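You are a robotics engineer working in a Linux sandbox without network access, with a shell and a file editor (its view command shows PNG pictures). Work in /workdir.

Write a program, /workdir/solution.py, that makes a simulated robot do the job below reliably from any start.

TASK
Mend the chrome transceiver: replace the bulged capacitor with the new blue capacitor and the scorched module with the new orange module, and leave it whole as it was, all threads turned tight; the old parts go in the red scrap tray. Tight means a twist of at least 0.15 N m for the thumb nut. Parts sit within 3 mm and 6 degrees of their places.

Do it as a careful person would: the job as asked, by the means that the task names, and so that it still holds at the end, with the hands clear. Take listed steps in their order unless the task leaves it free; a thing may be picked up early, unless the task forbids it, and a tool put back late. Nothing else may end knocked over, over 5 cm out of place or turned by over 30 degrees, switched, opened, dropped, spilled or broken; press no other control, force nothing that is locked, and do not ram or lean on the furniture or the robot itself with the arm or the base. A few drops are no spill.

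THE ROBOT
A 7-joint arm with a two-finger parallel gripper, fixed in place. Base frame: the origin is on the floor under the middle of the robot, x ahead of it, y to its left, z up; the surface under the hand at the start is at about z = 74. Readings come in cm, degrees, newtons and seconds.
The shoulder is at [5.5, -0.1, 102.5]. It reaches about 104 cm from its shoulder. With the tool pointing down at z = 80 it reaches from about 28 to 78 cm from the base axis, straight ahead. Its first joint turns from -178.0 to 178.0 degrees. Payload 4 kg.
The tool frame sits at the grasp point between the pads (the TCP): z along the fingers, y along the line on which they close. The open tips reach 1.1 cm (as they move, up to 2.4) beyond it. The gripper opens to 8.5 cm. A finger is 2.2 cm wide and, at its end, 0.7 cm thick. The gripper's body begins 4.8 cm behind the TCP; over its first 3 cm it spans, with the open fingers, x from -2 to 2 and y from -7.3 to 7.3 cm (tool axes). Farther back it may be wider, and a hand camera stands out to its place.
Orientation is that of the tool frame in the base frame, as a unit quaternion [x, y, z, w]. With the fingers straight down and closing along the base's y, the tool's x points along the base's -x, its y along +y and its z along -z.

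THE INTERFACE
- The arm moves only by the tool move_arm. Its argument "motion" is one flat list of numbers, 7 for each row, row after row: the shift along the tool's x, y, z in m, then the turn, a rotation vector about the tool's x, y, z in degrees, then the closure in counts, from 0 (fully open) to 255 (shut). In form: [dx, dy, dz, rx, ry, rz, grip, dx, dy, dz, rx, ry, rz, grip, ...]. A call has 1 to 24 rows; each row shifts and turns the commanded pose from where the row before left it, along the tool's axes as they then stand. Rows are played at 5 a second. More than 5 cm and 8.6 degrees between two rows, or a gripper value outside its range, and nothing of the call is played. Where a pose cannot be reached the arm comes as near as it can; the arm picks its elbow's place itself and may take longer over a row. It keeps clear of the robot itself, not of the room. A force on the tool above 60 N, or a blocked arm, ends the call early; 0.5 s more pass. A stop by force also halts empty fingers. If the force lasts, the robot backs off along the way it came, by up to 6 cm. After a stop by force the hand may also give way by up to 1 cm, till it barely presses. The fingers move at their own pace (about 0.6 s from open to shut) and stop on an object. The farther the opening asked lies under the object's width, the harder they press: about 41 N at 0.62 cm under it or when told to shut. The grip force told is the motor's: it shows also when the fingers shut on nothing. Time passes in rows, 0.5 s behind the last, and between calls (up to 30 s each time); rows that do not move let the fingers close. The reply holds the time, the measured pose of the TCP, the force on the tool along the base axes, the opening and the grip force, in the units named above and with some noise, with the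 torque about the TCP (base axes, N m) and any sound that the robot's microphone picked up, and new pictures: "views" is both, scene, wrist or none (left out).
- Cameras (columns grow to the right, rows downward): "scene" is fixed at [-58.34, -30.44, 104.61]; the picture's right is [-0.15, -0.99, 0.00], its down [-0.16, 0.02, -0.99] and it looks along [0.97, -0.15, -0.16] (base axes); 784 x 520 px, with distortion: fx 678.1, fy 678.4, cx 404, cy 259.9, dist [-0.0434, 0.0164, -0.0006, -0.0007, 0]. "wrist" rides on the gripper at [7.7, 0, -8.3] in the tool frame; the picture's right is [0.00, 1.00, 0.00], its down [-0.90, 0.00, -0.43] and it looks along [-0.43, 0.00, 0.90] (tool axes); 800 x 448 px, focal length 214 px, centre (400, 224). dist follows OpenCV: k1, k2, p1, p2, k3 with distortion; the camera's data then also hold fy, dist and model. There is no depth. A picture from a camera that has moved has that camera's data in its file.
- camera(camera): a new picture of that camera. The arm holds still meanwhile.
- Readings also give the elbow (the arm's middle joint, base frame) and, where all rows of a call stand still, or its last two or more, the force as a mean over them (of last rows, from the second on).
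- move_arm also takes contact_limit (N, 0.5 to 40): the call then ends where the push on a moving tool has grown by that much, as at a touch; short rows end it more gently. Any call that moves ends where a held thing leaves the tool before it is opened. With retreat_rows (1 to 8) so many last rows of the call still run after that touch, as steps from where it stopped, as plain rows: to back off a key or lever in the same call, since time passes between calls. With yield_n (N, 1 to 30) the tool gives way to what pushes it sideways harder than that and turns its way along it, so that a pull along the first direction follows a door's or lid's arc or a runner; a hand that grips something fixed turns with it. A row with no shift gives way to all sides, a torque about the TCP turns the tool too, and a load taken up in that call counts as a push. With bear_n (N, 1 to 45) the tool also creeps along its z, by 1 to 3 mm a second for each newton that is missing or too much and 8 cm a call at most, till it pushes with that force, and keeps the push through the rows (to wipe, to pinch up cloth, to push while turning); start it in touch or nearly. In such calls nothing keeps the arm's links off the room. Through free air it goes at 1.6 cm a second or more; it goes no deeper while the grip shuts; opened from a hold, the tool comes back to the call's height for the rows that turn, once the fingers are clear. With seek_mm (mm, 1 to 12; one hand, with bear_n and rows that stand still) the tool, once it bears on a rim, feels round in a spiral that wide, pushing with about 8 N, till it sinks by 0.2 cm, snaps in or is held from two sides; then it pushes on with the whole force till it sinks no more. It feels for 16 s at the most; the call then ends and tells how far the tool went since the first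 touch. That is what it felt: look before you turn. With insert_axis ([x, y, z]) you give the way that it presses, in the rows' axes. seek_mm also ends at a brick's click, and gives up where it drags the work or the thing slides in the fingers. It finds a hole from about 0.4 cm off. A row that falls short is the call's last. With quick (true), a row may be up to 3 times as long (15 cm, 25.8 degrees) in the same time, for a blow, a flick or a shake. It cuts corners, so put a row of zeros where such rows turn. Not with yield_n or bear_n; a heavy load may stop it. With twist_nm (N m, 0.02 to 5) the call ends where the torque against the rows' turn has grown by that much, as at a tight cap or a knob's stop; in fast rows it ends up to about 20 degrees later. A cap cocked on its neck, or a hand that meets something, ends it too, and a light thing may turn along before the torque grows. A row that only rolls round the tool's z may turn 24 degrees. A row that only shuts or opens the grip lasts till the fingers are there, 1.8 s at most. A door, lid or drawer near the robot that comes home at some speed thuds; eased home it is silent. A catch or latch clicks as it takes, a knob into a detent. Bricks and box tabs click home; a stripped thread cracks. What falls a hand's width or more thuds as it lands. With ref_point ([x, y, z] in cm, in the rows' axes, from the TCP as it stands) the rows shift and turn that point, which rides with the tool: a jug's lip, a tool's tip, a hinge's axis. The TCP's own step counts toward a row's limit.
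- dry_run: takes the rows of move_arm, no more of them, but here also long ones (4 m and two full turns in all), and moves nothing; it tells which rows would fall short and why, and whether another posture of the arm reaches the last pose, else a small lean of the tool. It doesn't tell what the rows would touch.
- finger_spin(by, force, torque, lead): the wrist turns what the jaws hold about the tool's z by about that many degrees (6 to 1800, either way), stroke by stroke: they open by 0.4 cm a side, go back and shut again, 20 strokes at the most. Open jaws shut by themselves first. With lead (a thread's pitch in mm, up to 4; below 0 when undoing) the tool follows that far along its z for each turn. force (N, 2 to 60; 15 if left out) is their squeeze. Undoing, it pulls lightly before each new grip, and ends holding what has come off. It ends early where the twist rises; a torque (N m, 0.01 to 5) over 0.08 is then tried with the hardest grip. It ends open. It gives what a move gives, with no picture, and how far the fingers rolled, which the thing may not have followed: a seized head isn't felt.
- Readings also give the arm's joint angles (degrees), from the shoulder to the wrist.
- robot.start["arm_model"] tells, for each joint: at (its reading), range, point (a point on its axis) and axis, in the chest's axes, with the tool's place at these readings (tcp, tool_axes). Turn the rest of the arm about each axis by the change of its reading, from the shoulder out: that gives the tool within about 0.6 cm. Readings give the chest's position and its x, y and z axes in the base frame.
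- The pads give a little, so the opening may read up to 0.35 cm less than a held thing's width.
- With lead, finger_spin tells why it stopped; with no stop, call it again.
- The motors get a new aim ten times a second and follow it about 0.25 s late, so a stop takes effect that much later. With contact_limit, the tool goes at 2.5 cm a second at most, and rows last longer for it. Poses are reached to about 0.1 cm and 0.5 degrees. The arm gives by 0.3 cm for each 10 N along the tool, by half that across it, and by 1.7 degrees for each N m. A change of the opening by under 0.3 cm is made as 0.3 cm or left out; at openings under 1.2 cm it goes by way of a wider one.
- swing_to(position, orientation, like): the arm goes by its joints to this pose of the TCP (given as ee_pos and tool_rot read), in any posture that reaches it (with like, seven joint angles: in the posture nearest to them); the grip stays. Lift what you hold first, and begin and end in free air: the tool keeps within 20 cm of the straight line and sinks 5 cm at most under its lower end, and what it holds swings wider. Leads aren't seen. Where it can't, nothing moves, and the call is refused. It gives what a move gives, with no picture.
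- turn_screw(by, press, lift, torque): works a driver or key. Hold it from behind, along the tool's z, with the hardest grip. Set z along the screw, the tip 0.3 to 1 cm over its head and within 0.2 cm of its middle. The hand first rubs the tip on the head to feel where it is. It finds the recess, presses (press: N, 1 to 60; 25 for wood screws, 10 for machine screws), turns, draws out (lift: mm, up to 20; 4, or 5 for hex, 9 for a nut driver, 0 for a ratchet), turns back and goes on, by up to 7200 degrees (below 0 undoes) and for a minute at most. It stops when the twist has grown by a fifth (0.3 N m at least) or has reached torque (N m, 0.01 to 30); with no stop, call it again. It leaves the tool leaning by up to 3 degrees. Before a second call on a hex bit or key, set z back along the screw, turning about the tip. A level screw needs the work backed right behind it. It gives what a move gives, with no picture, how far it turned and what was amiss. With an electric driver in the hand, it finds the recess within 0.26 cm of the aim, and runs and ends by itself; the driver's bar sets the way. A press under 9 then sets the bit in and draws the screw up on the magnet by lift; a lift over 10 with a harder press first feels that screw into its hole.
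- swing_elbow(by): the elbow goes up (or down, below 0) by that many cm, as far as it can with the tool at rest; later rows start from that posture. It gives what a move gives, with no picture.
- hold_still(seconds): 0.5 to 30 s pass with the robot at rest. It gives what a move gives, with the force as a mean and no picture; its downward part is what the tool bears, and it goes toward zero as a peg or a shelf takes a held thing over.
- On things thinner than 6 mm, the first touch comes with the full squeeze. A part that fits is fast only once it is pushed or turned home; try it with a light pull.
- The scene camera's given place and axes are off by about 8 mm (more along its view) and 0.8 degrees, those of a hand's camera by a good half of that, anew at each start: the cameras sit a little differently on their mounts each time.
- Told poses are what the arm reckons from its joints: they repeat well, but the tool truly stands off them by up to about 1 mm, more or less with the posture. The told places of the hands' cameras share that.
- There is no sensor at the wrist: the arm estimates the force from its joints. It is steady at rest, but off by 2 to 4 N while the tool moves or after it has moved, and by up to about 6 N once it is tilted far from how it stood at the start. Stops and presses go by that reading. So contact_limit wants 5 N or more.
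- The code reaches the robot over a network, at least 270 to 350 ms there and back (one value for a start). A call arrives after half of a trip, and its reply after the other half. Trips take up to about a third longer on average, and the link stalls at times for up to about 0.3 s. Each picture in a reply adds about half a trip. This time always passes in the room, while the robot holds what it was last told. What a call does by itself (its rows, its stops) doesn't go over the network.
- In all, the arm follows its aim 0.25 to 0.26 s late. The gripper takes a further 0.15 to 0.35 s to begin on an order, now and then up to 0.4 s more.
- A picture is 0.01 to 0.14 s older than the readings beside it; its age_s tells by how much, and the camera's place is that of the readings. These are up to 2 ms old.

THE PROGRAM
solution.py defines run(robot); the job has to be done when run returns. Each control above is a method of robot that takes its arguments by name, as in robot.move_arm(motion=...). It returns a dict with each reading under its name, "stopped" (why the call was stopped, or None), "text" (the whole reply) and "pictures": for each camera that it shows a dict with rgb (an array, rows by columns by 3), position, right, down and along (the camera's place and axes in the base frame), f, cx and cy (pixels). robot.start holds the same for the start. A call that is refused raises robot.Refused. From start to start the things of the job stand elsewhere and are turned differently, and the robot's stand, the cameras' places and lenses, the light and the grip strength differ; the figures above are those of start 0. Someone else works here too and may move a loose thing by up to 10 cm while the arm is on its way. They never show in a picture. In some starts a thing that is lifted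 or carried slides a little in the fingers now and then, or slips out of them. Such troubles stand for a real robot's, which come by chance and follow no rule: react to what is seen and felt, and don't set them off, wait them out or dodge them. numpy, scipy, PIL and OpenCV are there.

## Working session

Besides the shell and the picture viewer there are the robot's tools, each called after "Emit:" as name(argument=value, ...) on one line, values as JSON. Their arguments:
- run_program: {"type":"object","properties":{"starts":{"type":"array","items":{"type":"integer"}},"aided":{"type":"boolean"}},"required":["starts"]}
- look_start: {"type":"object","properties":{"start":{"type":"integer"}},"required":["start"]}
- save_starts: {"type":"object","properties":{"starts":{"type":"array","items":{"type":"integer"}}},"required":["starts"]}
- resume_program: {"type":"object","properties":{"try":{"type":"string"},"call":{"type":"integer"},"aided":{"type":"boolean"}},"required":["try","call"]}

Start 0 reads:
time_s: 0.0
ee_pos: [10.53, -44.99, 101.42]
tool_rot: [0.002, 1.0, 0.0, 0.001]
contact_force: [0.0, 0.0, 0.0]
wrist_torque: [0.0, 0.0, 0.0]
width: 8.51
grasp_force: 0.1
joint angles: [-84.1, 21.2, 0.5, 86.1, -0.2, 72.8, -95.6]
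elbow: [7.0, -15.19, 141.71]
chest position: [0.0, 0.0, 102.47]
chest axes: [[1.0, -0.0002, 0.0], [0.0002, 1.0, 0.0], [0.0, 0.0, 1.0]]
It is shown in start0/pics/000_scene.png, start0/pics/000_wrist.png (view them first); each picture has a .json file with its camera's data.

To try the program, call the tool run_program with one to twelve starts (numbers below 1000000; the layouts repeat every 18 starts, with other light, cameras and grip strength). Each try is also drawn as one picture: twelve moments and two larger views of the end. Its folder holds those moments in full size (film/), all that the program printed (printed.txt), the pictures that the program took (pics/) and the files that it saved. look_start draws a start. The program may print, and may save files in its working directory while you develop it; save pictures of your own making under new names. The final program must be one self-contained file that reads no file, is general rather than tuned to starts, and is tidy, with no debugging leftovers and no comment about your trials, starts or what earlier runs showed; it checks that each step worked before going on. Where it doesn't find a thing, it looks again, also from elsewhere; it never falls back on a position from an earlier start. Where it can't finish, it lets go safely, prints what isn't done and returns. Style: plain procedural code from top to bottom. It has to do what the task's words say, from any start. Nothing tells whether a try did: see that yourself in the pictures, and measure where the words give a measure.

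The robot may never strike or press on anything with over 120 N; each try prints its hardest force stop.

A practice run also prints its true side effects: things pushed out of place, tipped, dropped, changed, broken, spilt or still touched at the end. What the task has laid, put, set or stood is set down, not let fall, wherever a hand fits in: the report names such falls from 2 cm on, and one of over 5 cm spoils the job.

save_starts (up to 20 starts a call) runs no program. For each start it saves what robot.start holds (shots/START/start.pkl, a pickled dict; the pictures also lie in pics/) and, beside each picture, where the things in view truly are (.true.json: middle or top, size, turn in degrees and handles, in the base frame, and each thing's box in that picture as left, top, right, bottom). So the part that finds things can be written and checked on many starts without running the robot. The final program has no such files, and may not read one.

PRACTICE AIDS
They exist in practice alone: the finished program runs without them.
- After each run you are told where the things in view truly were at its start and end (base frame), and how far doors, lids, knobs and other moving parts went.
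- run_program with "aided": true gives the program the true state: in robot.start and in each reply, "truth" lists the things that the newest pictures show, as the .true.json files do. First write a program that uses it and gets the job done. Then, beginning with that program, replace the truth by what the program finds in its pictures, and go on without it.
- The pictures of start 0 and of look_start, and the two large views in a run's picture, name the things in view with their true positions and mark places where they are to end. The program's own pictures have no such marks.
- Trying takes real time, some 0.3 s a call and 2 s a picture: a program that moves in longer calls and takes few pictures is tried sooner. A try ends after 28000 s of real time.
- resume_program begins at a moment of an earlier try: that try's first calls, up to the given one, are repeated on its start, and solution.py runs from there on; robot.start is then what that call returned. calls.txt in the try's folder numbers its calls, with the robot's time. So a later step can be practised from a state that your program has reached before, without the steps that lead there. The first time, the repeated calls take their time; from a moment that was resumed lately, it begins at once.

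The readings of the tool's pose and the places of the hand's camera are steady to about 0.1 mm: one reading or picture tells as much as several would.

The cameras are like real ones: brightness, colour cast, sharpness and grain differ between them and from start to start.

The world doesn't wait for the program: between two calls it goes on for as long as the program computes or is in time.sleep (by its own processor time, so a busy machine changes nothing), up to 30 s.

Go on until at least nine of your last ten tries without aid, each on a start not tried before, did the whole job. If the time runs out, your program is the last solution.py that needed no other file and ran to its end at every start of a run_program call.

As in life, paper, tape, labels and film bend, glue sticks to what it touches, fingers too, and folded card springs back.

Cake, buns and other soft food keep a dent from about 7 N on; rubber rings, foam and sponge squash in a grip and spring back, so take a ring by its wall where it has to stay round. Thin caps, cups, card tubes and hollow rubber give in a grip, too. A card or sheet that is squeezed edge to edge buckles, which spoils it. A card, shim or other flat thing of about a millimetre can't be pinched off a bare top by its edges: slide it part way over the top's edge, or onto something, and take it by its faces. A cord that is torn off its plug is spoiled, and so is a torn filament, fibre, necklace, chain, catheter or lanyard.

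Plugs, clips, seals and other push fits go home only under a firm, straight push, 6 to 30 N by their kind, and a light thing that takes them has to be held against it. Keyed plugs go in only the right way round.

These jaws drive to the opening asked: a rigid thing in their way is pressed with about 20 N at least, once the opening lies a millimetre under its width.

```bash
cd /workdir; ls -laR . | head -50; cat start0/pics/*.json; nproc; free -g; python3 -c "import cv2, numpy, scipy; print(cv2.__version__, numpy.__version__, scipy.__version__)"
```

```text
.:
total 16
drwxr-xr-x  4 agent agent 4096 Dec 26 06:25 .
drwxr-xr-x 22 root  root  4096 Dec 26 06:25 ..
drwxr-xr-x  2 agent agent 4096 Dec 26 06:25 pics
drwxr-xr-x  3 agent agent 4096 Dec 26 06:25 start0

./pics:
total 8
drwxr-xr-x 2 agent agent 4096 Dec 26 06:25 .
drwxr-xr-x 4 agent agent 4096 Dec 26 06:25 ..

./start0:
total 12
drwxr-xr-x 3 agent agent 4096 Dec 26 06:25 .
drwxr-xr-x 4 agent agent 4096 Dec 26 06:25 ..
drwxr-xr-x 2 agent agent 4096 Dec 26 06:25 pics

./start0/pics:
total 1024
drwxr-xr-x 2 agent agent   4096 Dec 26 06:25 .
drwxr-xr-x 3 agent agent   4096 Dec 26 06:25 ..
-rw-r--r-- 1 agent agent    277 Jan  1  1970 000_scene.json
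-rw-r--r-- 1 agent agent 559201 Jan  1  1970 000_scene.png
-rw-r--r-- 1 agent agent    192 Jan  1  1970 000_wrist.json
-rw-r--r-- 1 agent agent 470681 Jan  1  1970 000_wrist.png
{"position": [-58.34, -30.44, 104.61], "right": [-0.1518, -0.9884, 0.0], "down": [-0.1622, 0.0249, -0.9864], "along": [0.975, -0.1497, -0.1641], "f": 678.1, "cx": 404.0, "cy": 259.9, "fy": 678.4, "dist": [-0.0434, 0.0164, -0.0006, -0.0007, 0], "model": "radial", "age_s": 0.04}{"position": [2.87, -45.09, 109.77], "right": [0.0036, 1.0, 0.0006], "down": [0.9024, -0.0035, 0.431], "along": [0.431, -0.0011, -0.9024], "f": 213.9, "cx": 400.0, "cy": 224.0, "age_s": 0.028}2
               total        used        free      shared  buff/cache   available
Mem:               3           0           3           0           0           3
Swap:              0           0           0
4.12.0 2.3.5 1.16.1
```

View /workdir/start0/pics/000_scene.png

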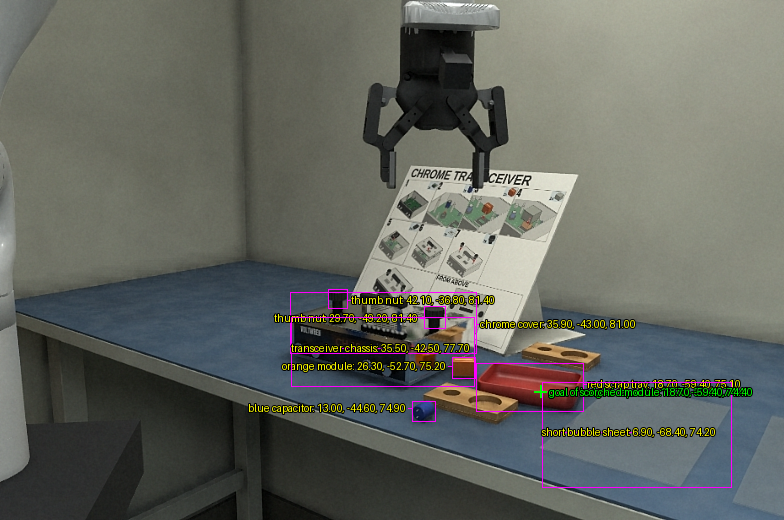

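View /workdir/start0/pics/000_wrist.png

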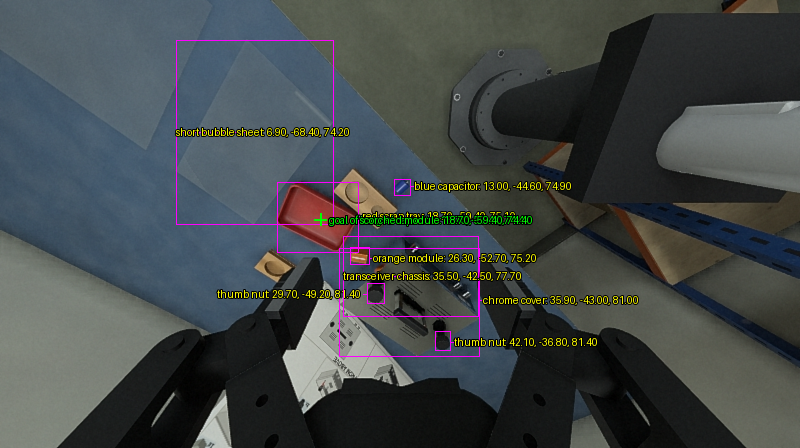

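Emit:
save_starts(starts=[0,1,2,3,4,5,6,7,8,9,10,11,12,13,14,15,16,17])

```text
shots/0: start.pkl, pics/000_scene.true.json, pics/000_wrist.true.json
shots/1: start.pkl, pics/000_scene.true.json, pics/000_wrist.true.json
shots/2: start.pkl, pics/000_scene.true.json, pics/000_wrist.true.json
shots/3: start.pkl, pics/000_scene.true.json, pics/000_wrist.true.json
shots/4: start.pkl, pics/000_scene.true.json, pics/000_wrist.true.json
shots/5: start.pkl, pics/000_scene.true.json, pics/000_wrist.true.json
shots/6: start.pkl, pics/000_scene.true.json, pics/000_wrist.true.json
shots/7: start.pkl, pics/000_scene.true.json, pics/000_wrist.true.json
shots/8: start.pkl, pics/000_scene.true.json, pics/000_wrist.true.json
shots/9: start.pkl, pics/000_scene.true.json, pics/000_wrist.true.json
shots/10: start.pkl, pics/000_scene.true.json, pics/000_wrist.true.json
shots/11: start.pkl, pics/000_scene.true.json, pics/000_wrist.true.json
shots/12: start.pkl, pics/000_scene.true.json, pics/000_wrist.true.json
shots/13: start.pkl, pics/000_scene.true.json, pics/000_wrist.true.json
shots/14: start.pkl, pics/000_scene.true.json, pics/000_wrist.true.json
shots/15: start.pkl, pics/000_scene.true.json, pics/000_wrist.true.json
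shots/16: start.pkl, pics/000_scene.true.json, pics/000_wrist.true.json
shots/17: start.pkl, pics/000_scene.true.json, pics/000_wrist.true.json
```

```bash
cd /workdir; ls -R shots/0; cat shots/0/pics/000_scene.true.json; echo; cat shots/0/pics/000_wrist.true.json; echo; python3 -c "
import pickle
d=pickle.load(open('shots/0/start.pkl','rb'))
for k,v in d.items():
    if k=='pictures':
        for c,p in v.items():
            print(c,{a:(b if a!='rgb' else b.shape) for a,b in p.items()})
    else: print(k,v)
"
```

```text
shots/0:
pics
start.pkl

shots/0/pics:
000_scene.json
000_scene.png
000_scene.true.json
000_wrist.json
000_wrist.png
000_wrist.true.json
{"time_s": 0.0, "things": [{"name": "chrome cover", "centre": [35.9, -43.0, 81.0], "size": [21.5, 16.4, 4.4], "yaw": -135.0, "tilt": 0, "foot_top_z": [78.8, 83.2], "box": [290, 292, 476, 353]}, {"name": "blue capacitor", "centre": [13.0, -44.6, 74.9], "size": [1.8, 1.8, 2.4], "yaw": 133.0, "tilt": 90, "foot_top_z": [74.0, 75.8], "box": [412, 401, 435, 421]}, {"name": "orange module", "centre": [26.3, -52.7, 75.2], "size": [3.0, 2.0, 2.4], "yaw": 77.0, "tilt": 0, "foot_top_z": [74.0, 76.4], "box": [452, 357, 475, 378]}, {"name": "thumb nut", "centre": [42.1, -36.8, 81.4], "size": [2.7, 2.7, 2.5], "yaw": -135.0, "tilt": 0, "foot_top_z": [80.2, 82.7], "box": [328, 289, 347, 308]}, {"name": "thumb nut", "centre": [29.7, -49.2, 81.4], "size": [2.7, 2.7, 2.5], "yaw": -135.0, "tilt": 0, "foot_top_z": [80.2, 82.7], "box": [424, 306, 445, 328]}, {"name": "red scrap tray", "top": [18.7, -59.4, 74.4], "size": [11.4, 7.9], "yaw": 58.0}, {"name": "red scrap tray", "centre": [18.7, -59.4, 75.1], "size": [12.0, 8.5, 2.2], "yaw": 58.0, "tilt": 0, "foot_top_z": [74.0, 76.2], "box": [476, 363, 583, 411]}, {"name": "transceiver chassis",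 "centre": [35.5, -42.5, 77.7], "size": [21.0, 17.7, 7.4], "yaw": -135.0, "tilt": 0, "foot_top_z": [74.0, 81.4], "box": [291, 317, 474, 386]}, {"name": "short bubble sheet", "centre": [6.9, -68.4, 74.2], "corners": [[3.4, -55.0, 74.2], [-6.5, -64.9, 74.2], [10.4, -81.9, 74.2], [20.3, -72.0, 74.2]], "top_z": 74.2, "own_corners": [[3.4, -55.0, 74.2], [-6.5, -64.9, 74.2], [10.4, -81.9, 74.2], [20.3, -72.0, 74.2]], "lies_open": 1.0, "box": [542, 382, 731, 487]}]}
{"time_s": 0.0, "things": [{"name": "chrome cover", "centre": [35.9, -43.0, 81.0], "size": [21.5, 16.4, 4.4], "yaw": -135.0, "tilt": 0, "foot_top_z": [78.8, 83.2], "box": [339, 248, 479, 356]}, {"name": "blue capacitor", "centre": [13.0, -44.6, 74.9], "size": [1.8, 1.8, 2.4], "yaw": 133.0, "tilt": 90, "foot_top_z": [74.0, 75.8], "box": [394, 179, 410, 195]}, {"name": "orange module", "centre": [26.3, -52.7, 75.2], "size": [3.0, 2.0, 2.4], "yaw": 77.0, "tilt": 0, "foot_top_z": [74.0, 76.4], "box": [350, 247, 369, 264]}, {"name": "thumb nut", "centre": [42.1, -36.8, 81.4], "size": [2.7, 2.7, 2.5], "yaw": -135.0, "tilt": 0, "foot_top_z": [80.2, 82.7], "box": [435, 331, 450, 350]}, {"name": "thumb nut", "centre": [29.7, -49.2, 81.4], "size": [2.7, 2.7, 2.5], "yaw": -135.0, "tilt": 0, "foot_top_z": [80.2, 82.7], "box": [367, 283, 384, 303]}, {"name": "red scrap tray", "top": [18.7, -59.4, 74.4], "size": [11.4, 7.9], "yaw": 58.0}, {"name": "red scrap tray", "centre": [18.7, -59.4, 75.1], "size": [12.0, 8.5, 2.2], "yaw": 58.0, "tilt": 0, "foot_top_z": [74.0, 76.2], "box": [277, 182, 358, 252]}, {"name": "transceiver chassis", "centre": [35.5, -42.5, 77.7], "size": [21.0, 17.7, 7.4], "yaw": -135.0, "tilt": 0, "foot_top_z": [74.0, 81.4], "box": [343, 236, 478, 316]}, {"name": "short bubble sheet", "centre": [6.9, -68.4, 74.2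], "corners": [[3.4, -55.0, 74.2], [-6.5, -64.9, 74.2], [10.4, -81.9, 74.2], [20.3, -72.0, 74.2]], "top_z": 74.2, "own_corners": [[3.4, -55.0, 74.2], [-6.5, -64.9, 74.2], [10.4, -81.9, 74.2], [20.3, -72.0, 74.2]], "lies_open": 1.0, "box": [176, 40, 333, 224]}]}
stopped None
text time_s: 0.0
ee_pos: [10.53, -44.99, 101.42]
tool_rot: [0.002, 1.0, 0.0, 0.001]
contact_force: [0.0, 0.0, 0.0]
wrist_torque: [0.0, 0.0, 0.0]
width: 8.51
grasp_force: 0.1
joint angles: [-84.1, 21.2, 0.5, 86.1, -0.2, 72.8, -95.6]
elbow: [7.0, -15.19, 141.71]
chest position: [0.0, 0.0, 102.47]
chest axes: [[1.0, -0.0002, 0.0], [0.0002, 1.0, 0.0], [0.0, 0.0, 1.0]]
time_s 0.0
ee_pos [10.53, -44.99, 101.42]
tool_rot [0.002, 1.0, 0.0, 0.001]
contact_force [0.0, 0.0, 0.0]
wrist_torque [0.0, 0.0, 0.0]
width 8.51
grasp_force 0.1
joint angles [-84.1, 21.2, 0.5, 86.1, -0.2, 72.8, -95.6]
elbow [7.0, -15.19, 141.71]
chest position [0.0, 0.0, 102.47]
chest axes [[1.0, -0.0002, 0.0], [0.0002, 1.0, 0.0], [0.0, 0.0, 1.0]]
scene {'position': array([-58.34, -30.44, 104.61]), 'right': array([-0.1518, -0.9884,  0.    ]), 'down': array([-0.1622,  0.0249, -0.9864]), 'along': array([ 0.975 , -0.1497, -0.1641]), 'f': 678.1, 'cx': 404.0, 'cy': 259.9, 'fy': 678.4, 'dist': array([-0.0434,  0.0164, -0.0006, -0.0007,  0.    ]), 'model': 'radial', 'age_s': 0.04, 'rgb': (520, 784, 3)}
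wrist {'position': array([  2.87, -45.09, 109.77]), 'right': array([3.6e-03, 1.0e+00, 6.0e-04]), 'down': array([ 0.9024, -0.0035,  0.431 ]), 'along': array([ 0.431 , -0.0011, -0.9024]), 'f': 213.9, 'cx': 400.0, 'cy': 224.0, 'age_s': 0.028, 'rgb': (448, 800, 3)}
arm_model {'at': [-84.13, 21.23, 0.46, 86.05, -0.24, 72.76, -95.57], 'range': [[-175.0, 175.0], [-126.0, 126.0], [-175.0, 175.0], [2.0, 145.0], [-175.0, 175.0], [-117.0, 117.0], [-175.0, 175.0]], 'point': [[6.0, 0.0, -12.84], [5.47, -0.05, 0.0], [5.61, -7.7, 19.61], [7.02, -15.21, 39.22], [9.53, -34.97, 33.03], [10.5, -45.04, 29.88], [10.53, -45.02, 13.13]], 'axis': [[0.0, 0.0, 1.0], [0.9948, 0.1023, 0.0], [-0.037, 0.3602, -0.9322], [0.9955, 0.0949, -0.0029], [-0.0898, 0.9506, 0.297], [0.9956, 0.0937, 0.0011], [-0.001, -0.0008, 1.0]], 'slides': [False, False, False, False, False, False, False], 'tcp': [10.55, -45.01, -1.07], 'tool_axes': [[-1.0, 0.0034, -0.001], [0.0034, 1.0, 0.0009], [0.001, 0.0008, -1.0]]}
```

```bash
cd /workdir; python3 -c "
import pickle,json
for s in range(18):
    d=pickle.load(open(f'shots/{s}/start.pkl','rb'))
    print('==',s,d['ee_pos'],d['tool_rot'],d['joint angles'],d['chest position'], d['wrist']['f'] if 'wrist' in d else d['pictures']['wrist']['f'])
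    seen=set()
    for c in ('scene','wrist'):
        t=json.load(open(f'shots/{s}/pics/000_{c}.true.json'))
        for th in t['things']:
            k=(th['name'],str(th.get('centre')))
            if k in seen or 'centre' not in th: continue
            seen.add(k)
            print('   ',c[0],th['name'],th['centre'],th.get('size'),th.get('yaw'),th.get('tilt'))
"
```

```text
== 0 [10.53, -44.99, 101.42] [0.002, 1.0, 0.0, 0.001] [-84.1, 21.2, 0.5, 86.1, -0.2, 72.8, -95.6] [0.0, 0.0, 102.47] 213.9
    s chrome cover [35.9, -43.0, 81.0] [21.5, 16.4, 4.4] -135.0 0
    s blue capacitor [13.0, -44.6, 74.9] [1.8, 1.8, 2.4] 133.0 90
    s orange module [26.3, -52.7, 75.2] [3.0, 2.0, 2.4] 77.0 0
    s thumb nut [42.1, -36.8, 81.4] [2.7, 2.7, 2.5] -135.0 0
    s thumb nut [29.7, -49.2, 81.4] [2.7, 2.7, 2.5] -135.0 0
    s red scrap tray [18.7, -59.4, 75.1] [12.0, 8.5, 2.2] 58.0 0
    s transceiver chassis [35.5, -42.5, 77.7] [21.0, 17.7, 7.4] -135.0 0
    s short bubble sheet [6.9, -68.4, 74.2] None None None
== 1 [9.88, -36.28, 109.54] [0.0, 1.0, 0.0, 0.0] [-83.8, 7.2, 0.3, 89.6, 0.0, 83.2, -95.8] [-0.02, 0.01, 102.47] 213.9
    s chrome cover [43.0, -35.9, 81.0] [21.5, 16.4, 4.4] -135.0 0
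    s blue capacitor [31.4, -25.6, 74.9] [1.8, 1.8, 2.4] -136.0 90
    s orange module [13.5, -47.5, 75.2] [3.0, 2.0, 2.4] 123.0 0
    s thumb nut [49.2, -29.7, 81.4] [2.7, 2.7, 2.5] -135.0 0
    s thumb nut [36.8, -42.1, 81.4] [2.7, 2.7, 2.5] -135.0 0
    s red scrap tray [30.6, -49.9, 75.1] [12.0, 8.5, 2.2] -148.0 0
    s short bubble sheet [14.0, -61.4, 74.2] None None None
== 2 [33.23, -31.78, 99.59] [0.0, 1.0, 0.0, 0.001] [-49.4, 17.6, 0.3, 94.8, -0.3, 67.5, -130.1] [0.0, -0.0, 102.47] 213.9
    s chrome cover [43.0, -50.1, 81.0] [21.5, 16.4, 4.4] -135.0 0
    s blue capacitor [25.1, -61.0, 74.9] [1.8, 1.8, 2.4] -43.0 90
    s orange module [27.8, -45.1, 75.2] [3.0, 2.0, 2.4] 149.0 0
    s thumb nut [49.2, -43.9, 81.4] [2.7, 2.7, 2.5] -135.0 0
    s thumb nut [36.8, -56.3, 81.4] [2.7, 2.7, 2.5] -135.0 0
    s transceiver chassis [42.5, -49.6, 77.7] [21.0, 17.7, 7.4] -135.0 0
    s red scrap tray [31.0, -68.5, 75.1] [12.0, 8.5, 2.2] -135.0 0
== 3 [45.15, -8.54, 103.8] [0.001, 1.0, 0.0, 0.0] [15.2, 14.7, 35.9, 93.4, -8.9, 74.8, -158.0] [-0.01, 0.01, 102.47] 213.9
    s chrome cover [43.0, -50.1, 81.0] [21.5, 16.4, 4.4] -135.0 0
    s blue capacitor [55.6, -37.7, 74.9] [1.8, 1.8, 2.4] -105.0 90
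    s orange module [18.8, -52.2, 75.2] [3.0, 2.0, 2.4] -111.0 0
    s thumb nut [49.2, -43.9, 81.4] [2.7, 2.7, 2.5] -135.0 0
    s thumb nut [36.8, -56.3, 81.4] [2.7, 2.7, 2.5] -135.0 0
== 4 [43.92, 13.51, 107.89] [0.001, 1.0, -0.001, -0.001] [-23.8, 23.8, -64.9, 84.5, 21.6, 85.4, 138.9] [0.01, -0.0, 102.49] 213.9
    s chrome cover [43.0, 50.1, 81.0] [21.5, 16.4, 4.4] -45.0 0
    s blue capacitor [43.6, 28.6, 74.9] [1.8, 1.8, 2.4] 81.0 90
    s orange module [59.0, 24.6, 75.2] [3.0, 2.0, 2.4] 86.0 0
    s thumb nut [36.8, 56.3, 81.4] [2.7, 2.7, 2.5] -45.0 0
    s thumb nut [49.2, 43.8, 81.4] [2.7, 2.7, 2.5] -45.0 0
    s short bubble sheet [68.4, 21.1, 74.2] None None None
    s red scrap tray [61.4, 38.0, 75.1] [12.0, 8.5, 2.2] -45.0 0
== 5 [22.63, -40.04, 99.95] [0.0, 1.0, 0.0, 0.0] [-65.8, 19.4, 2.5, 91.6, -0.9, 69.0, -111.5] [-0.0, 0.02, 102.46] 213.9
    s chrome cover [46.5, -53.6, 81.0] [21.5, 16.4, 4.4] -135.0 0
    s blue capacitor [19.0, -59.5, 74.9] [1.8, 1.8, 2.4] 116.0 90
    s orange module [35.5, -43.0, 75.2] [3.0, 2.0, 2.4] -126.0 0
    s thumb nut [52.7, -47.4, 81.4] [2.7, 2.7, 2.5] -135.0 0
    s thumb nut [40.3, -59.8, 81.4] [2.7, 2.7, 2.5] -135.0 0
    s transceiver chassis [46.1, -53.1, 77.7] [21.0, 17.7, 7.4] -135.0 0
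    s red scrap tray [33.4, -67.7, 75.1] [12.0, 8.5, 2.2] -170.0 0
== 6 [13.09, -44.04, 102.41] [0.001, 1.0, 0.0, -0.001] [-80.2, 20.0, 1.2, 86.0, -0.4, 74.1, -98.7] [-0.01, 0.01, 102.47] 213.9
    s chrome cover [43.0, -43.0, 81.0] [21.5, 16.4, 4.4] -135.0 0
    s blue capacitor [21.0, -51.6, 75.4] [1.8, 1.8, 2.4] 123.0 90
    s orange module [25.1, -44.1, 75.2] [3.0, 2.0, 2.4] -66.0 0
    s thumb nut [49.2, -36.8, 81.4] [2.7, 2.7, 2.5] -135.0 0
    s thumb nut [36.8, -49.2, 81.4] [2.7, 2.7, 2.5] -135.0 0
    s red scrap tray [31.3, -59.1, 75.1] [12.0, 8.5, 2.2] -136.0 0
    s short bubble sheet [14.0, -68.4, 74.2] None None None
    s transceiver chassis [42.5, -42.5, 77.7] [21.0, 17.7, 7.4] -135.0 0
== 7 [26.06, -36.33, 108.57] [0.0, 1.0, 0.0, 0.0] [-58.7, 14.0, 3.4, 82.9, -0.8, 83.1, -117.9] [0.01, 0.01, 102.46] 213.9
    s chrome cover [39.4, -39.5, 81.0] [21.5, 16.4, 4.4] -135.0 0
    s blue capacitor [12.2, -53.3, 74.9] [1.8, 1.8, 2.4] 113.0 90
    s orange module [14.6, -42.1, 75.2] [3.0, 2.0, 2.4] 99.0 0
    s thumb nut [45.7, -33.2, 81.4] [2.7, 2.7, 2.5] -135.0 0
    s thumb nut [33.2, -45.7, 81.4] [2.7, 2.7, 2.5] -135.0 0
    s transceiver chassis [39.0, -39.0, 77.7] [21.0, 17.7, 7.4] -135.0 0
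    s red scrap tray [24.8, -55.4, 75.1] [12.0, 8.5, 2.2] 140.0 0
== 8 [17.57, -42.91, 99.64] [0.0, 1.0, -0.001, 0.0] [-74.1, 20.9, 1.3, 90.0, -0.5, 69.1, -104.4] [-0.0, -0.01, 102.48] 213.9
    s chrome cover [50.1, -43.0, 81.0] [21.5, 16.4, 4.4] -135.0 0
    s blue capacitor [25.3, -57.9, 74.9] [1.8, 1.8, 2.4] -90.0 90
    s orange module [22.8, -48.2, 75.2] [3.0, 2.0, 2.4] -84.0 0
    s thumb nut [56.3, -36.8, 81.4] [2.7, 2.7, 2.5] -135.0 0
    s thumb nut [43.8, -49.2, 81.4] [2.7, 2.7, 2.5] -135.0 0
    s short bubble sheet [21.1, -68.5, 74.2] None None None
    s red scrap tray [39.9, -59.8, 75.1] [12.0, 8.5, 2.2] 21.0 0
    s transceiver chassis [49.6, -42.5, 77.7] [21.0, 17.7, 7.4] -135.0 0
== 9 [26.89, -37.28, 107.09] [0.0, 1.0, 0.001, 0.0] [-61.0, 16.2, -0.1, 82.7, 0.0, 81.2, -119.1] [0.02, 0.0, 102.47] 213.9
    s chrome cover [46.5, -46.5, 81.0] [21.5, 16.4, 4.4] -135.0 0
    s blue capacitor [26.3, -62.3, 74.9] [1.8, 1.8, 2.4] -169.0 90
    s orange module [33.8, -37.5, 75.2] [3.0, 2.0, 2.4] 141.0 0
    s thumb nut [52.7, -40.3, 81.4] [2.7, 2.7, 2.5] -135.0 0
    s thumb nut [40.3, -52.8, 81.4] [2.7, 2.7, 2.5] -135.0 0
    s transceiver chassis [46.1, -46.1, 77.7] [21.0, 17.7, 7.4] -135.0 0
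    s red scrap tray [36.8, -63.3, 75.1] [12.0, 8.5, 2.2] 55.0 0
== 10 [35.04, -37.04, 102.28] [0.002, 1.0, 0.001, 0.0] [-51.1, 23.3, 1.6, 81.2, -0.7, 75.6, -127.5] [-0.01, 0.0, 102.49] 213.9
    s chrome cover [46.5, -39.5, 81.0] [21.5, 16.4, 4.4] -135.0 0
    s blue capacitor [15.5, -47.0, 74.9] [1.8, 1.8, 2.4] 148.0 90
    s orange module [31.8, -48.4, 75.2] [3.0, 2.0, 2.4] 90.0 0
    s thumb nut [52.7, -33.2, 81.4] [2.7, 2.7, 2.5] -135.0 0
    s thumb nut [40.3, -45.7, 81.4] [2.7, 2.7, 2.5] -135.0 0
    s transceiver chassis [46.1, -39.0, 77.7] [21.0, 17.7, 7.4] -135.0 0
    s red scrap tray [34.5, -57.8, 75.1] [12.0, 8.5, 2.2] -135.0 0
    s short bubble sheet [17.5, -64.9, 74.2] None None None
    s transceiver leaflet [70.5, -55.1, 87.3] [42.0, 19.3, 26.5] -133.0 0
== 11 [29.35, 36.9, 106.28] [0.001, 1.0, 0.001, -0.001] [57.0, 17.5, -0.5, 82.4, 0.1, 80.1, 122.4] [-0.01, -0.01, 102.49] 213.9
    s chrome cover [43.0, 50.1, 81.0] [21.5, 16.4, 4.4] -45.0 0
    s blue capacitor [58.4, 25.5, 74.9] [1.8, 1.8, 2.4] -75.0 90
    s orange module [38.7, 33.2, 75.2] [3.0, 2.0, 2.4] 21.0 0
    s thumb nut [36.8, 56.3, 81.4] [2.7, 2.7, 2.5] -45.0 0
    s thumb nut [49.2, 43.8, 81.4] [2.7, 2.7, 2.5] -45.0 0
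    s transceiver chassis [42.5, 49.6, 77.7] [21.0, 17.7, 7.4] -45.0 0
== 12 [1.29, -45.92, 99.08] [0.001, 1.0, 0.0, 0.0] [-95.1, 23.4, 1.4, 87.2, -0.6, 69.4, -83.6] [-0.0, 0.0, 102.48] 213.9
    s chrome cover [43.0, -50.1, 81.0] [21.5, 16.4, 4.4] -135.0 0
    s blue capacitor [55.8, -39.5, 74.9] [1.8, 1.8, 2.4] -115.0 90
    s orange module [21.4, -50.4, 75.2] [3.0, 2.0, 2.4] 123.0 0
    s thumb nut [49.2, -43.9, 81.4] [2.7, 2.7, 2.5] -135.0 0
    s thumb nut [36.8, -56.3, 81.4] [2.7, 2.7, 2.5] -135.0 0
    s short bubble sheet [14.0, -75.5, 74.2] None None None
    s red scrap tray [31.0, -65.1, 75.1] [12.0, 8.5, 2.2] 26.0 0
== 13 [-9.76, -43.91, 105.31] [0.0, 1.0, 0.0, 0.0] [-95.5, 22.2, 22.0, 78.4, -8.2, 80.9, -62.7] [0.01, 0.01, 102.48] 213.9
    s chrome cover [35.9, -43.0, 81.0] [21.5, 16.4, 4.4] -135.0 0
    s blue capacitor [10.0, -57.6, 74.9] [1.8, 1.8, 2.4] 8.0 90
    s orange module [6.8, -50.4, 75.2] [3.0, 2.0, 2.4] -122.0 0
    s thumb nut [42.1, -36.8, 81.4] [2.7, 2.7, 2.5] -135.0 0
    s thumb nut [29.7, -49.2, 81.4] [2.7, 2.7, 2.5] -135.0 0
    s short bubble sheet [6.9, -68.4, 74.2] None None None
== 14 [23.6, 39.45, 107.34] [0.0, 1.0, 0.0, 0.0] [63.6, 16.8, -3.0, 81.4, 0.9, 81.8, 113.4] [-0.01, -0.0, 102.48] 213.9
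    s chrome cover [43.0, 50.1, 81.0] [21.5, 16.4, 4.4] -45.0 0
    s blue capacitor [50.7, 19.5, 74.9] [1.8, 1.8, 2.4] 76.0 90
    s orange module [46.9, 24.7, 75.2] [3.0, 2.0, 2.4] -142.0 0
    s thumb nut [36.8, 56.3, 81.4] [2.7, 2.7, 2.5] -45.0 0
    s thumb nut [49.2, 43.8, 81.4] [2.7, 2.7, 2.5] -45.0 0
    s transceiver chassis [42.5, 49.6, 77.7] [21.0, 17.7, 7.4] -45.0 0
== 15 [47.32, -12.82, 105.39] [0.003, 1.0, 0.001, 0.002] [17.8, 21.4, 51.4, 85.7, -17.0, 80.9, -145.9] [0.0, -0.01, 102.5] 213.9
    s chrome cover [50.1, -50.1, 81.0] [21.5, 16.4, 4.4] -135.0 0
    s blue capacitor [18.7, -59.2, 74.9] [1.8, 1.8, 2.4] -77.0 90
    s orange module [40.0, -40.6, 75.2] [3.0, 2.0, 2.4] 61.0 0
    s thumb nut [56.3, -43.9, 81.4] [2.7, 2.7, 2.5] -135.0 0
    s thumb nut [43.8, -56.3, 81.4] [2.7, 2.7, 2.5] -135.0 0
== 16 [29.41, -35.32, 104.86] [0.0, 1.0, 0.0, 0.0] [-56.3, 16.2, 0.5, 86.8, -0.1, 77.0, -123.2] [0.0, -0.0, 102.47] 213.9
    s chrome cover [43.0, -43.0, 81.0] [21.5, 16.4, 4.4] -135.0 0
    s blue capacitor [20.7, -61.0, 74.9] [1.8, 1.8, 2.4] -44.0 90
    s orange module [27.9, -38.8, 75.2] [3.0, 2.0, 2.4] 22.0 0
    s thumb nut [49.2, -36.8, 81.4] [2.7, 2.7, 2.5] -135.0 0
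    s thumb nut [36.8, -49.2, 81.4] [2.7, 2.7, 2.5] -135.0 0
    s transceiver chassis [42.5, -42.5, 77.7] [21.0, 17.7, 7.4] -135.0 0
    s red scrap tray [29.2, -58.1, 75.1] [12.0, 8.5, 2.2] 132.0 0
== 17 [32.27, -32.78, 106.68] [0.0, 1.0, 0.0, 0.0] [-51.4, 15.2, 0.1, 84.8, 0.0, 80.0, -128.6] [-0.02, 0.0, 102.48] 213.9
    s chrome cover [35.9, -43.0, 81.0] [21.5, 16.4, 4.4] -135.0 0
    s blue capacitor [8.8, -48.4, 74.9] [1.8, 1.8, 2.4] -106.0 90
    s orange module [14.7, -39.4, 75.2] [3.0, 2.0, 2.4] -67.0 0
    s thumb nut [42.1, -36.8, 81.4] [2.7, 2.7, 2.5] -135.0 0
    s thumb nut [29.7, -49.2, 81.4] [2.7, 2.7, 2.5] -135.0 0
    s transceiver chassis [35.5, -42.5, 77.7] [21.0, 17.7, 7.4] -135.0 0
    s transceiver leaflet [61.9, -49.2, 87.3] [42.0, 19.3, 26.5] -127.0 0
    s red scrap tray [21.6, -57.9, 75.1] [12.0, 8.5, 2.2] -115.0 0
```

```bash
cd /workdir; mkdir -p v; python3 -c "
import pickle,cv2,numpy as np
ims=[];imw=[]
for s in range(18):
    d=pickle.load(open(f'shots/{s}/start.pkl','rb'))
    p=d.get('pictures',d)
    a=p['scene']['rgb'][:,:,::-1].copy(); b=p['wrist']['rgb'][:,:,::-1].copy()
    cv2.putText(a,str(s),(10,40),0,1.2,(0,255,255),2);cv2.putText(b,str(s),(10,40),0,1.2,(0,255,255),2)
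    ims.append(cv2.resize(a,(784,520)));imw.append(b)
for k in range(3):
    cv2.imwrite(f'v/sc{k}.png',np.vstack([np.hstack(ims[k*6+i*2:k*6+i*2+2]) for i in range(3)]))
    cv2.imwrite(f'v/wr{k}.png',np.vstack([np.hstack(imw[k*6+i*2:k*6+i*2+2]) for i in range(3)]))
"
```

```text
(no output)
```

View /workdir/v/sc0.png

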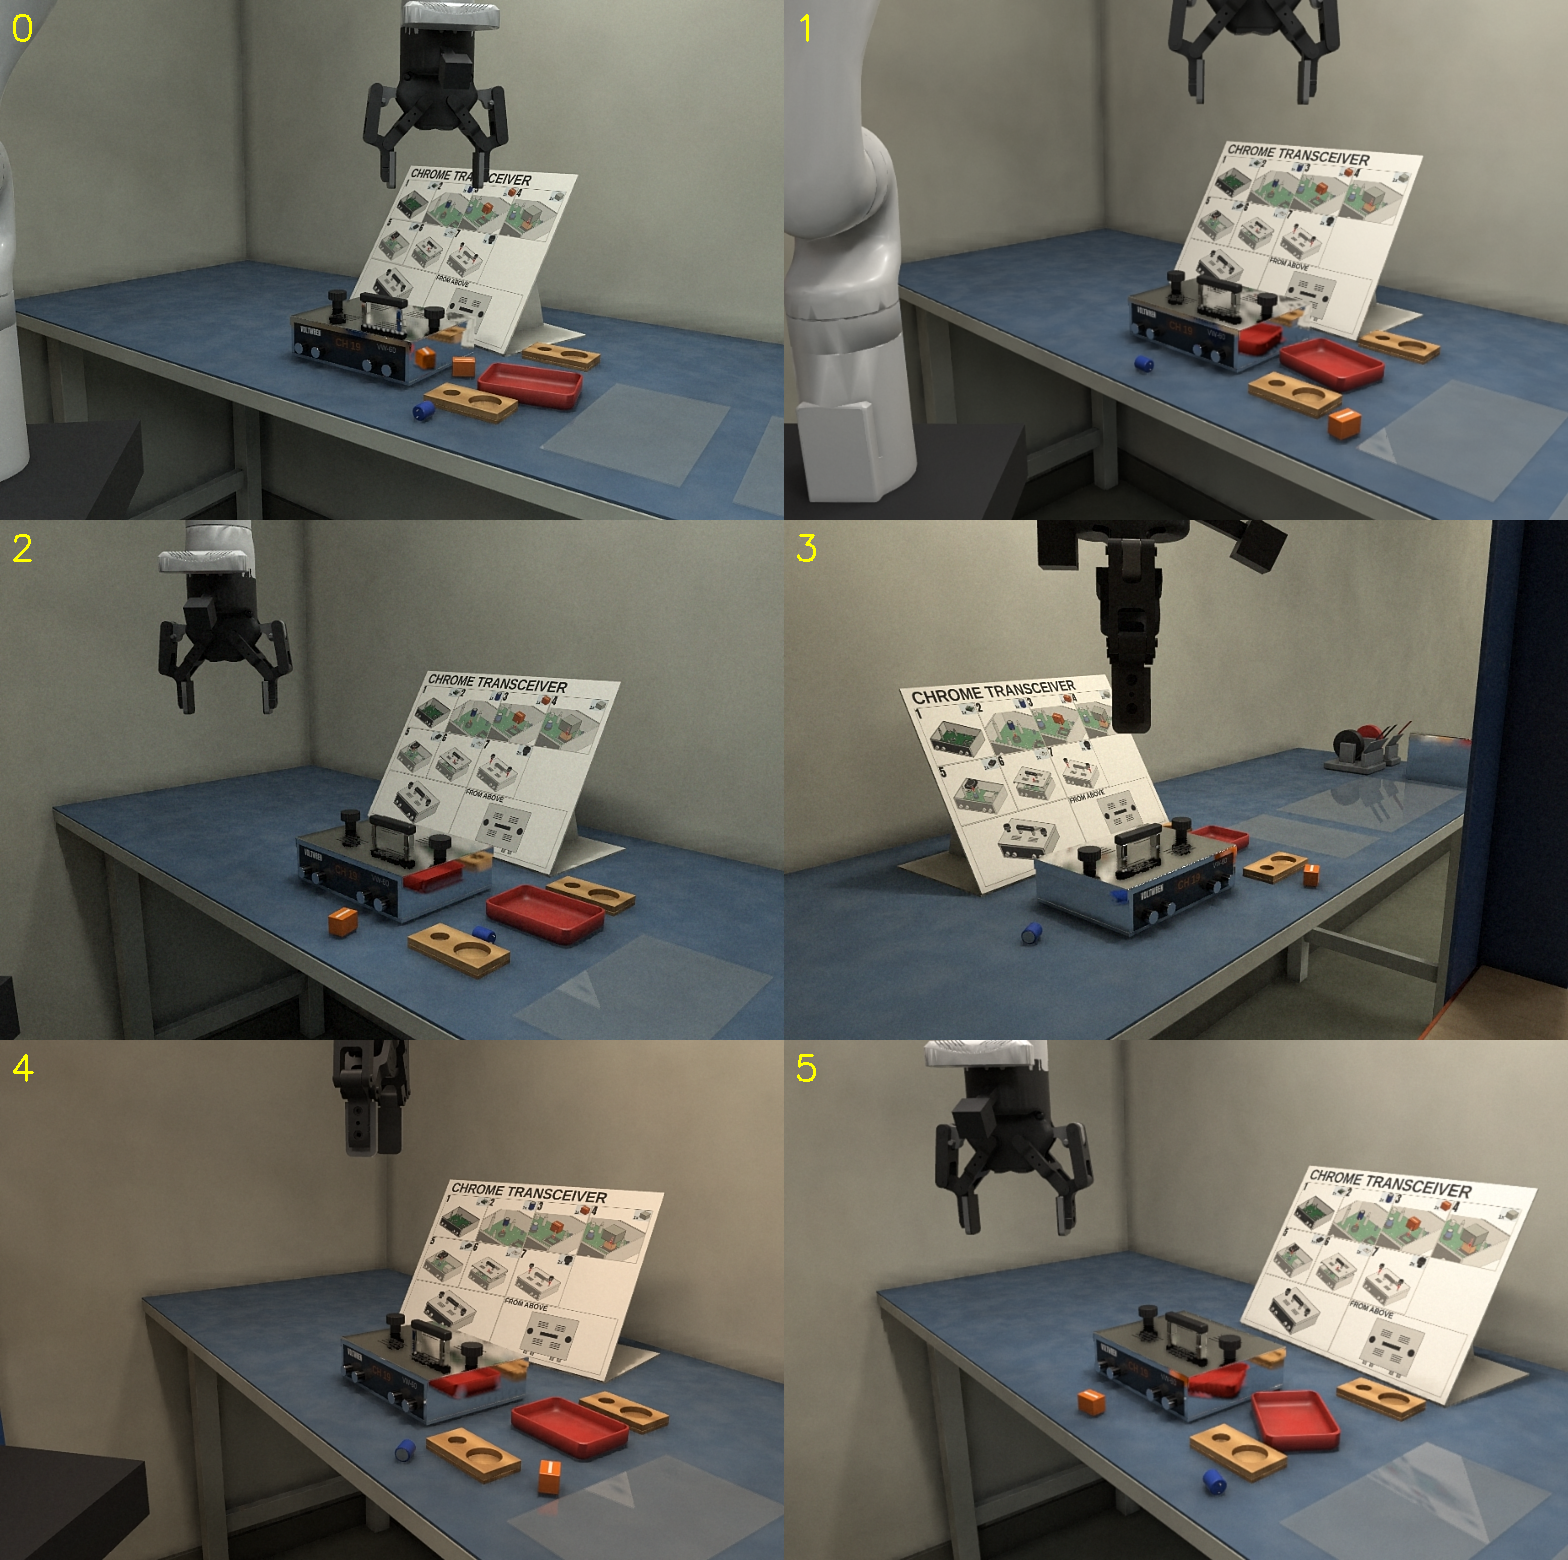

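View /workdir/v/wr0.png

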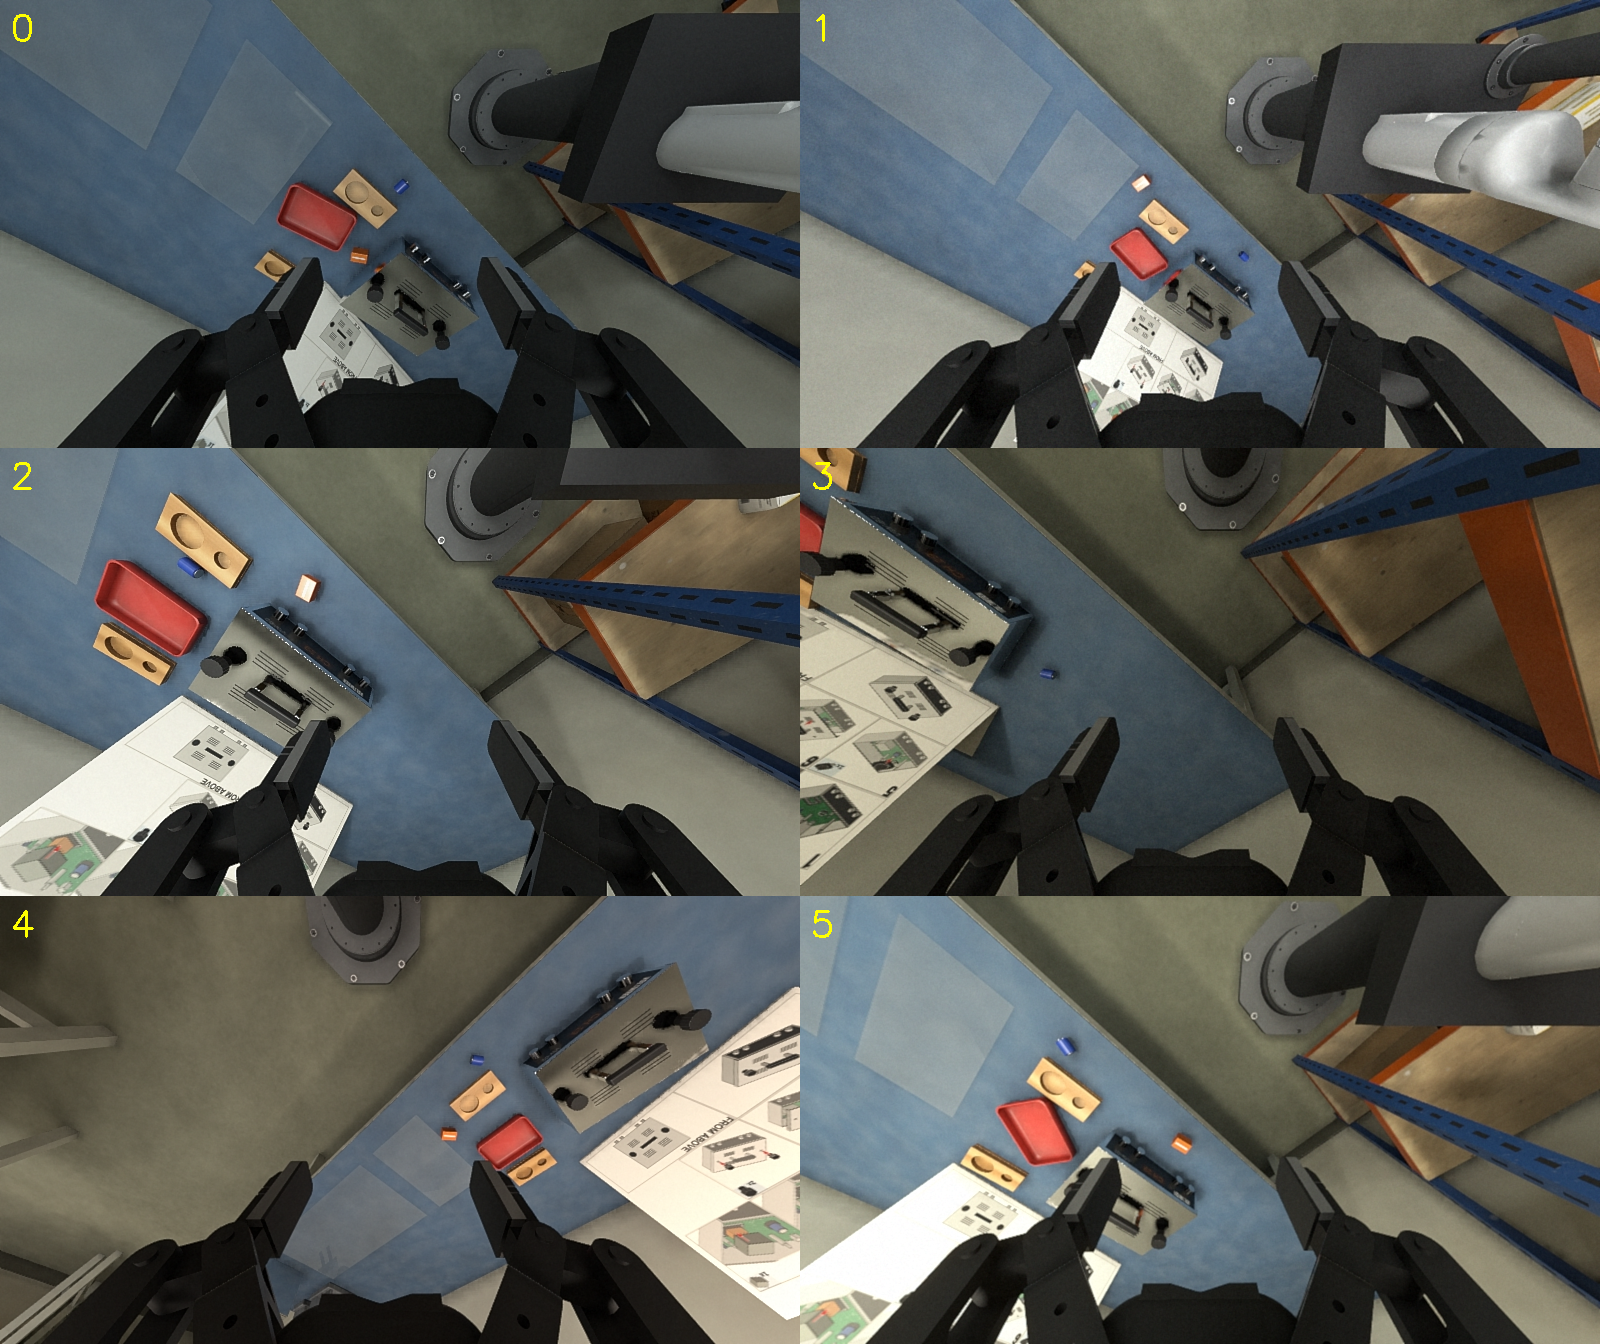

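```bash
cd /workdir; cat > lib.py <<'EOF'
import numpy as np, cv2, json, pickle
from scipy.spatial.transform import Rotation as Rot

def pose(r):
    return np.array(r['ee_pos'],float), Rot.from_quat(r['tool_rot']).as_matrix()

def down(yaw):
    """tool pointing down, its x axis (camera side) pointing along yaw (deg)"""
    a=np.radians(yaw)
    x=np.array([np.cos(a),np.sin(a),0]); z=np.array([0,0,-1.])
    return np.column_stack([x,np.cross(z,x),z])

def rows_to(p0,R0,p1,R1,grip,step=4.5,turn=8.0):
    rv=Rot.from_matrix(R0.T@R1).as_rotvec()
    n=int(max(1,np.ceil(np.linalg.norm(p1-p0)/step),np.ceil(np.degrees(np.linalg.norm(rv))/turn)))
    rows=[];R=R0
    for i in range(n):
        d=R.T@(p1-p0)/n/100
        rows.append([*d,*np.degrees(rv/n),grip])
        R=R@Rot.from_rotvec(rv/n).as_matrix()
    return rows

class Arm:
    def __init__(s,robot):
        s.r=robot; s.last=robot.start; s.grip=0
    def go(s,p,R,views=None,step=4.5,turn=8.0,**kw):
        p0,R0=pose(s.last)
        rows=rows_to(p0,R0,np.array(p,float),R,s.grip,step,turn)
        while rows:
            part,rows=rows[:24],rows[24:]
            k=dict(kw)
            if views and not rows: k['views']=views
            s.last=s.r.move_arm(motion=[float(v) for r in part for v in r],**k)
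            if s.last['stopped']: break
        p1,R1=pose(s.last)
        print('go',np.round(p,2),'->',p1,'ang err %.2f'%np.degrees(Rot.from_matrix(R.T@R1).magnitude()),'F',s.last['contact_force'],'w',s.last['width'],s.last['stopped'],s.last['joint angles'])
        return s.last
    def rows(s,rows,**kw):
        s.last=s.r.move_arm(motion=[float(v) for r in rows for v in r],**kw)
        return s.last
    def set_grip(s,g,**kw):
        s.grip=g
        return s.rows([[0,0,0,0,0,0,g]],**kw)
EOF
cat > solution.py <<'EOF'
import sys; sys.path.insert(0,'/workdir')
exec(open('/workdir/lib.py').read())
def run(robot):
    a=Arm(robot)
    print(robot.start.keys())
    print(robot.start.get('truth'))
    c=np.array([35.9,-43.0,0]); 
    u=np.array([1,-1,0])/2**.5   # away from robot
    v=np.array([1,1,0])/2**.5
    R=down(135)
    r=a.go(c+[0,0,100]-4*u,R,views='both'); print(r['text'])
    # leaflet: tilt so the camera looks at it
    L=np.array([61.9,-49.2,87.3])
    for side in (-10,0,10):
        for z in (100,94):
            Rt=Rot.from_rotvec(-v*np.radians(15)).as_matrix()@R
            r=a.go(np.array([L[0],L[1],z])-13*u+side*v,Rt,views='wrist')
    a.go(c+[0,0,100]-4*u,R)
    a.go(c+[0,0,88],R,views='wrist')
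    a.go(c+[0,0,88]+4*u,R,views='wrist')
    a.go(np.array([26.3,-52.7,90])-4*u,R,views='wrist')
    a.go(np.array([13,-44.6,90]),R)
    a.go(np.array([13,-44.6,80]),R,views='both')
    for g in (50,100,150,200,230,255):
        r=a.set_grip(g); print(g,r['width'],r['time_s'])
    a.set_grip(255,views='both')
EOF
```

```text
(no output)
```

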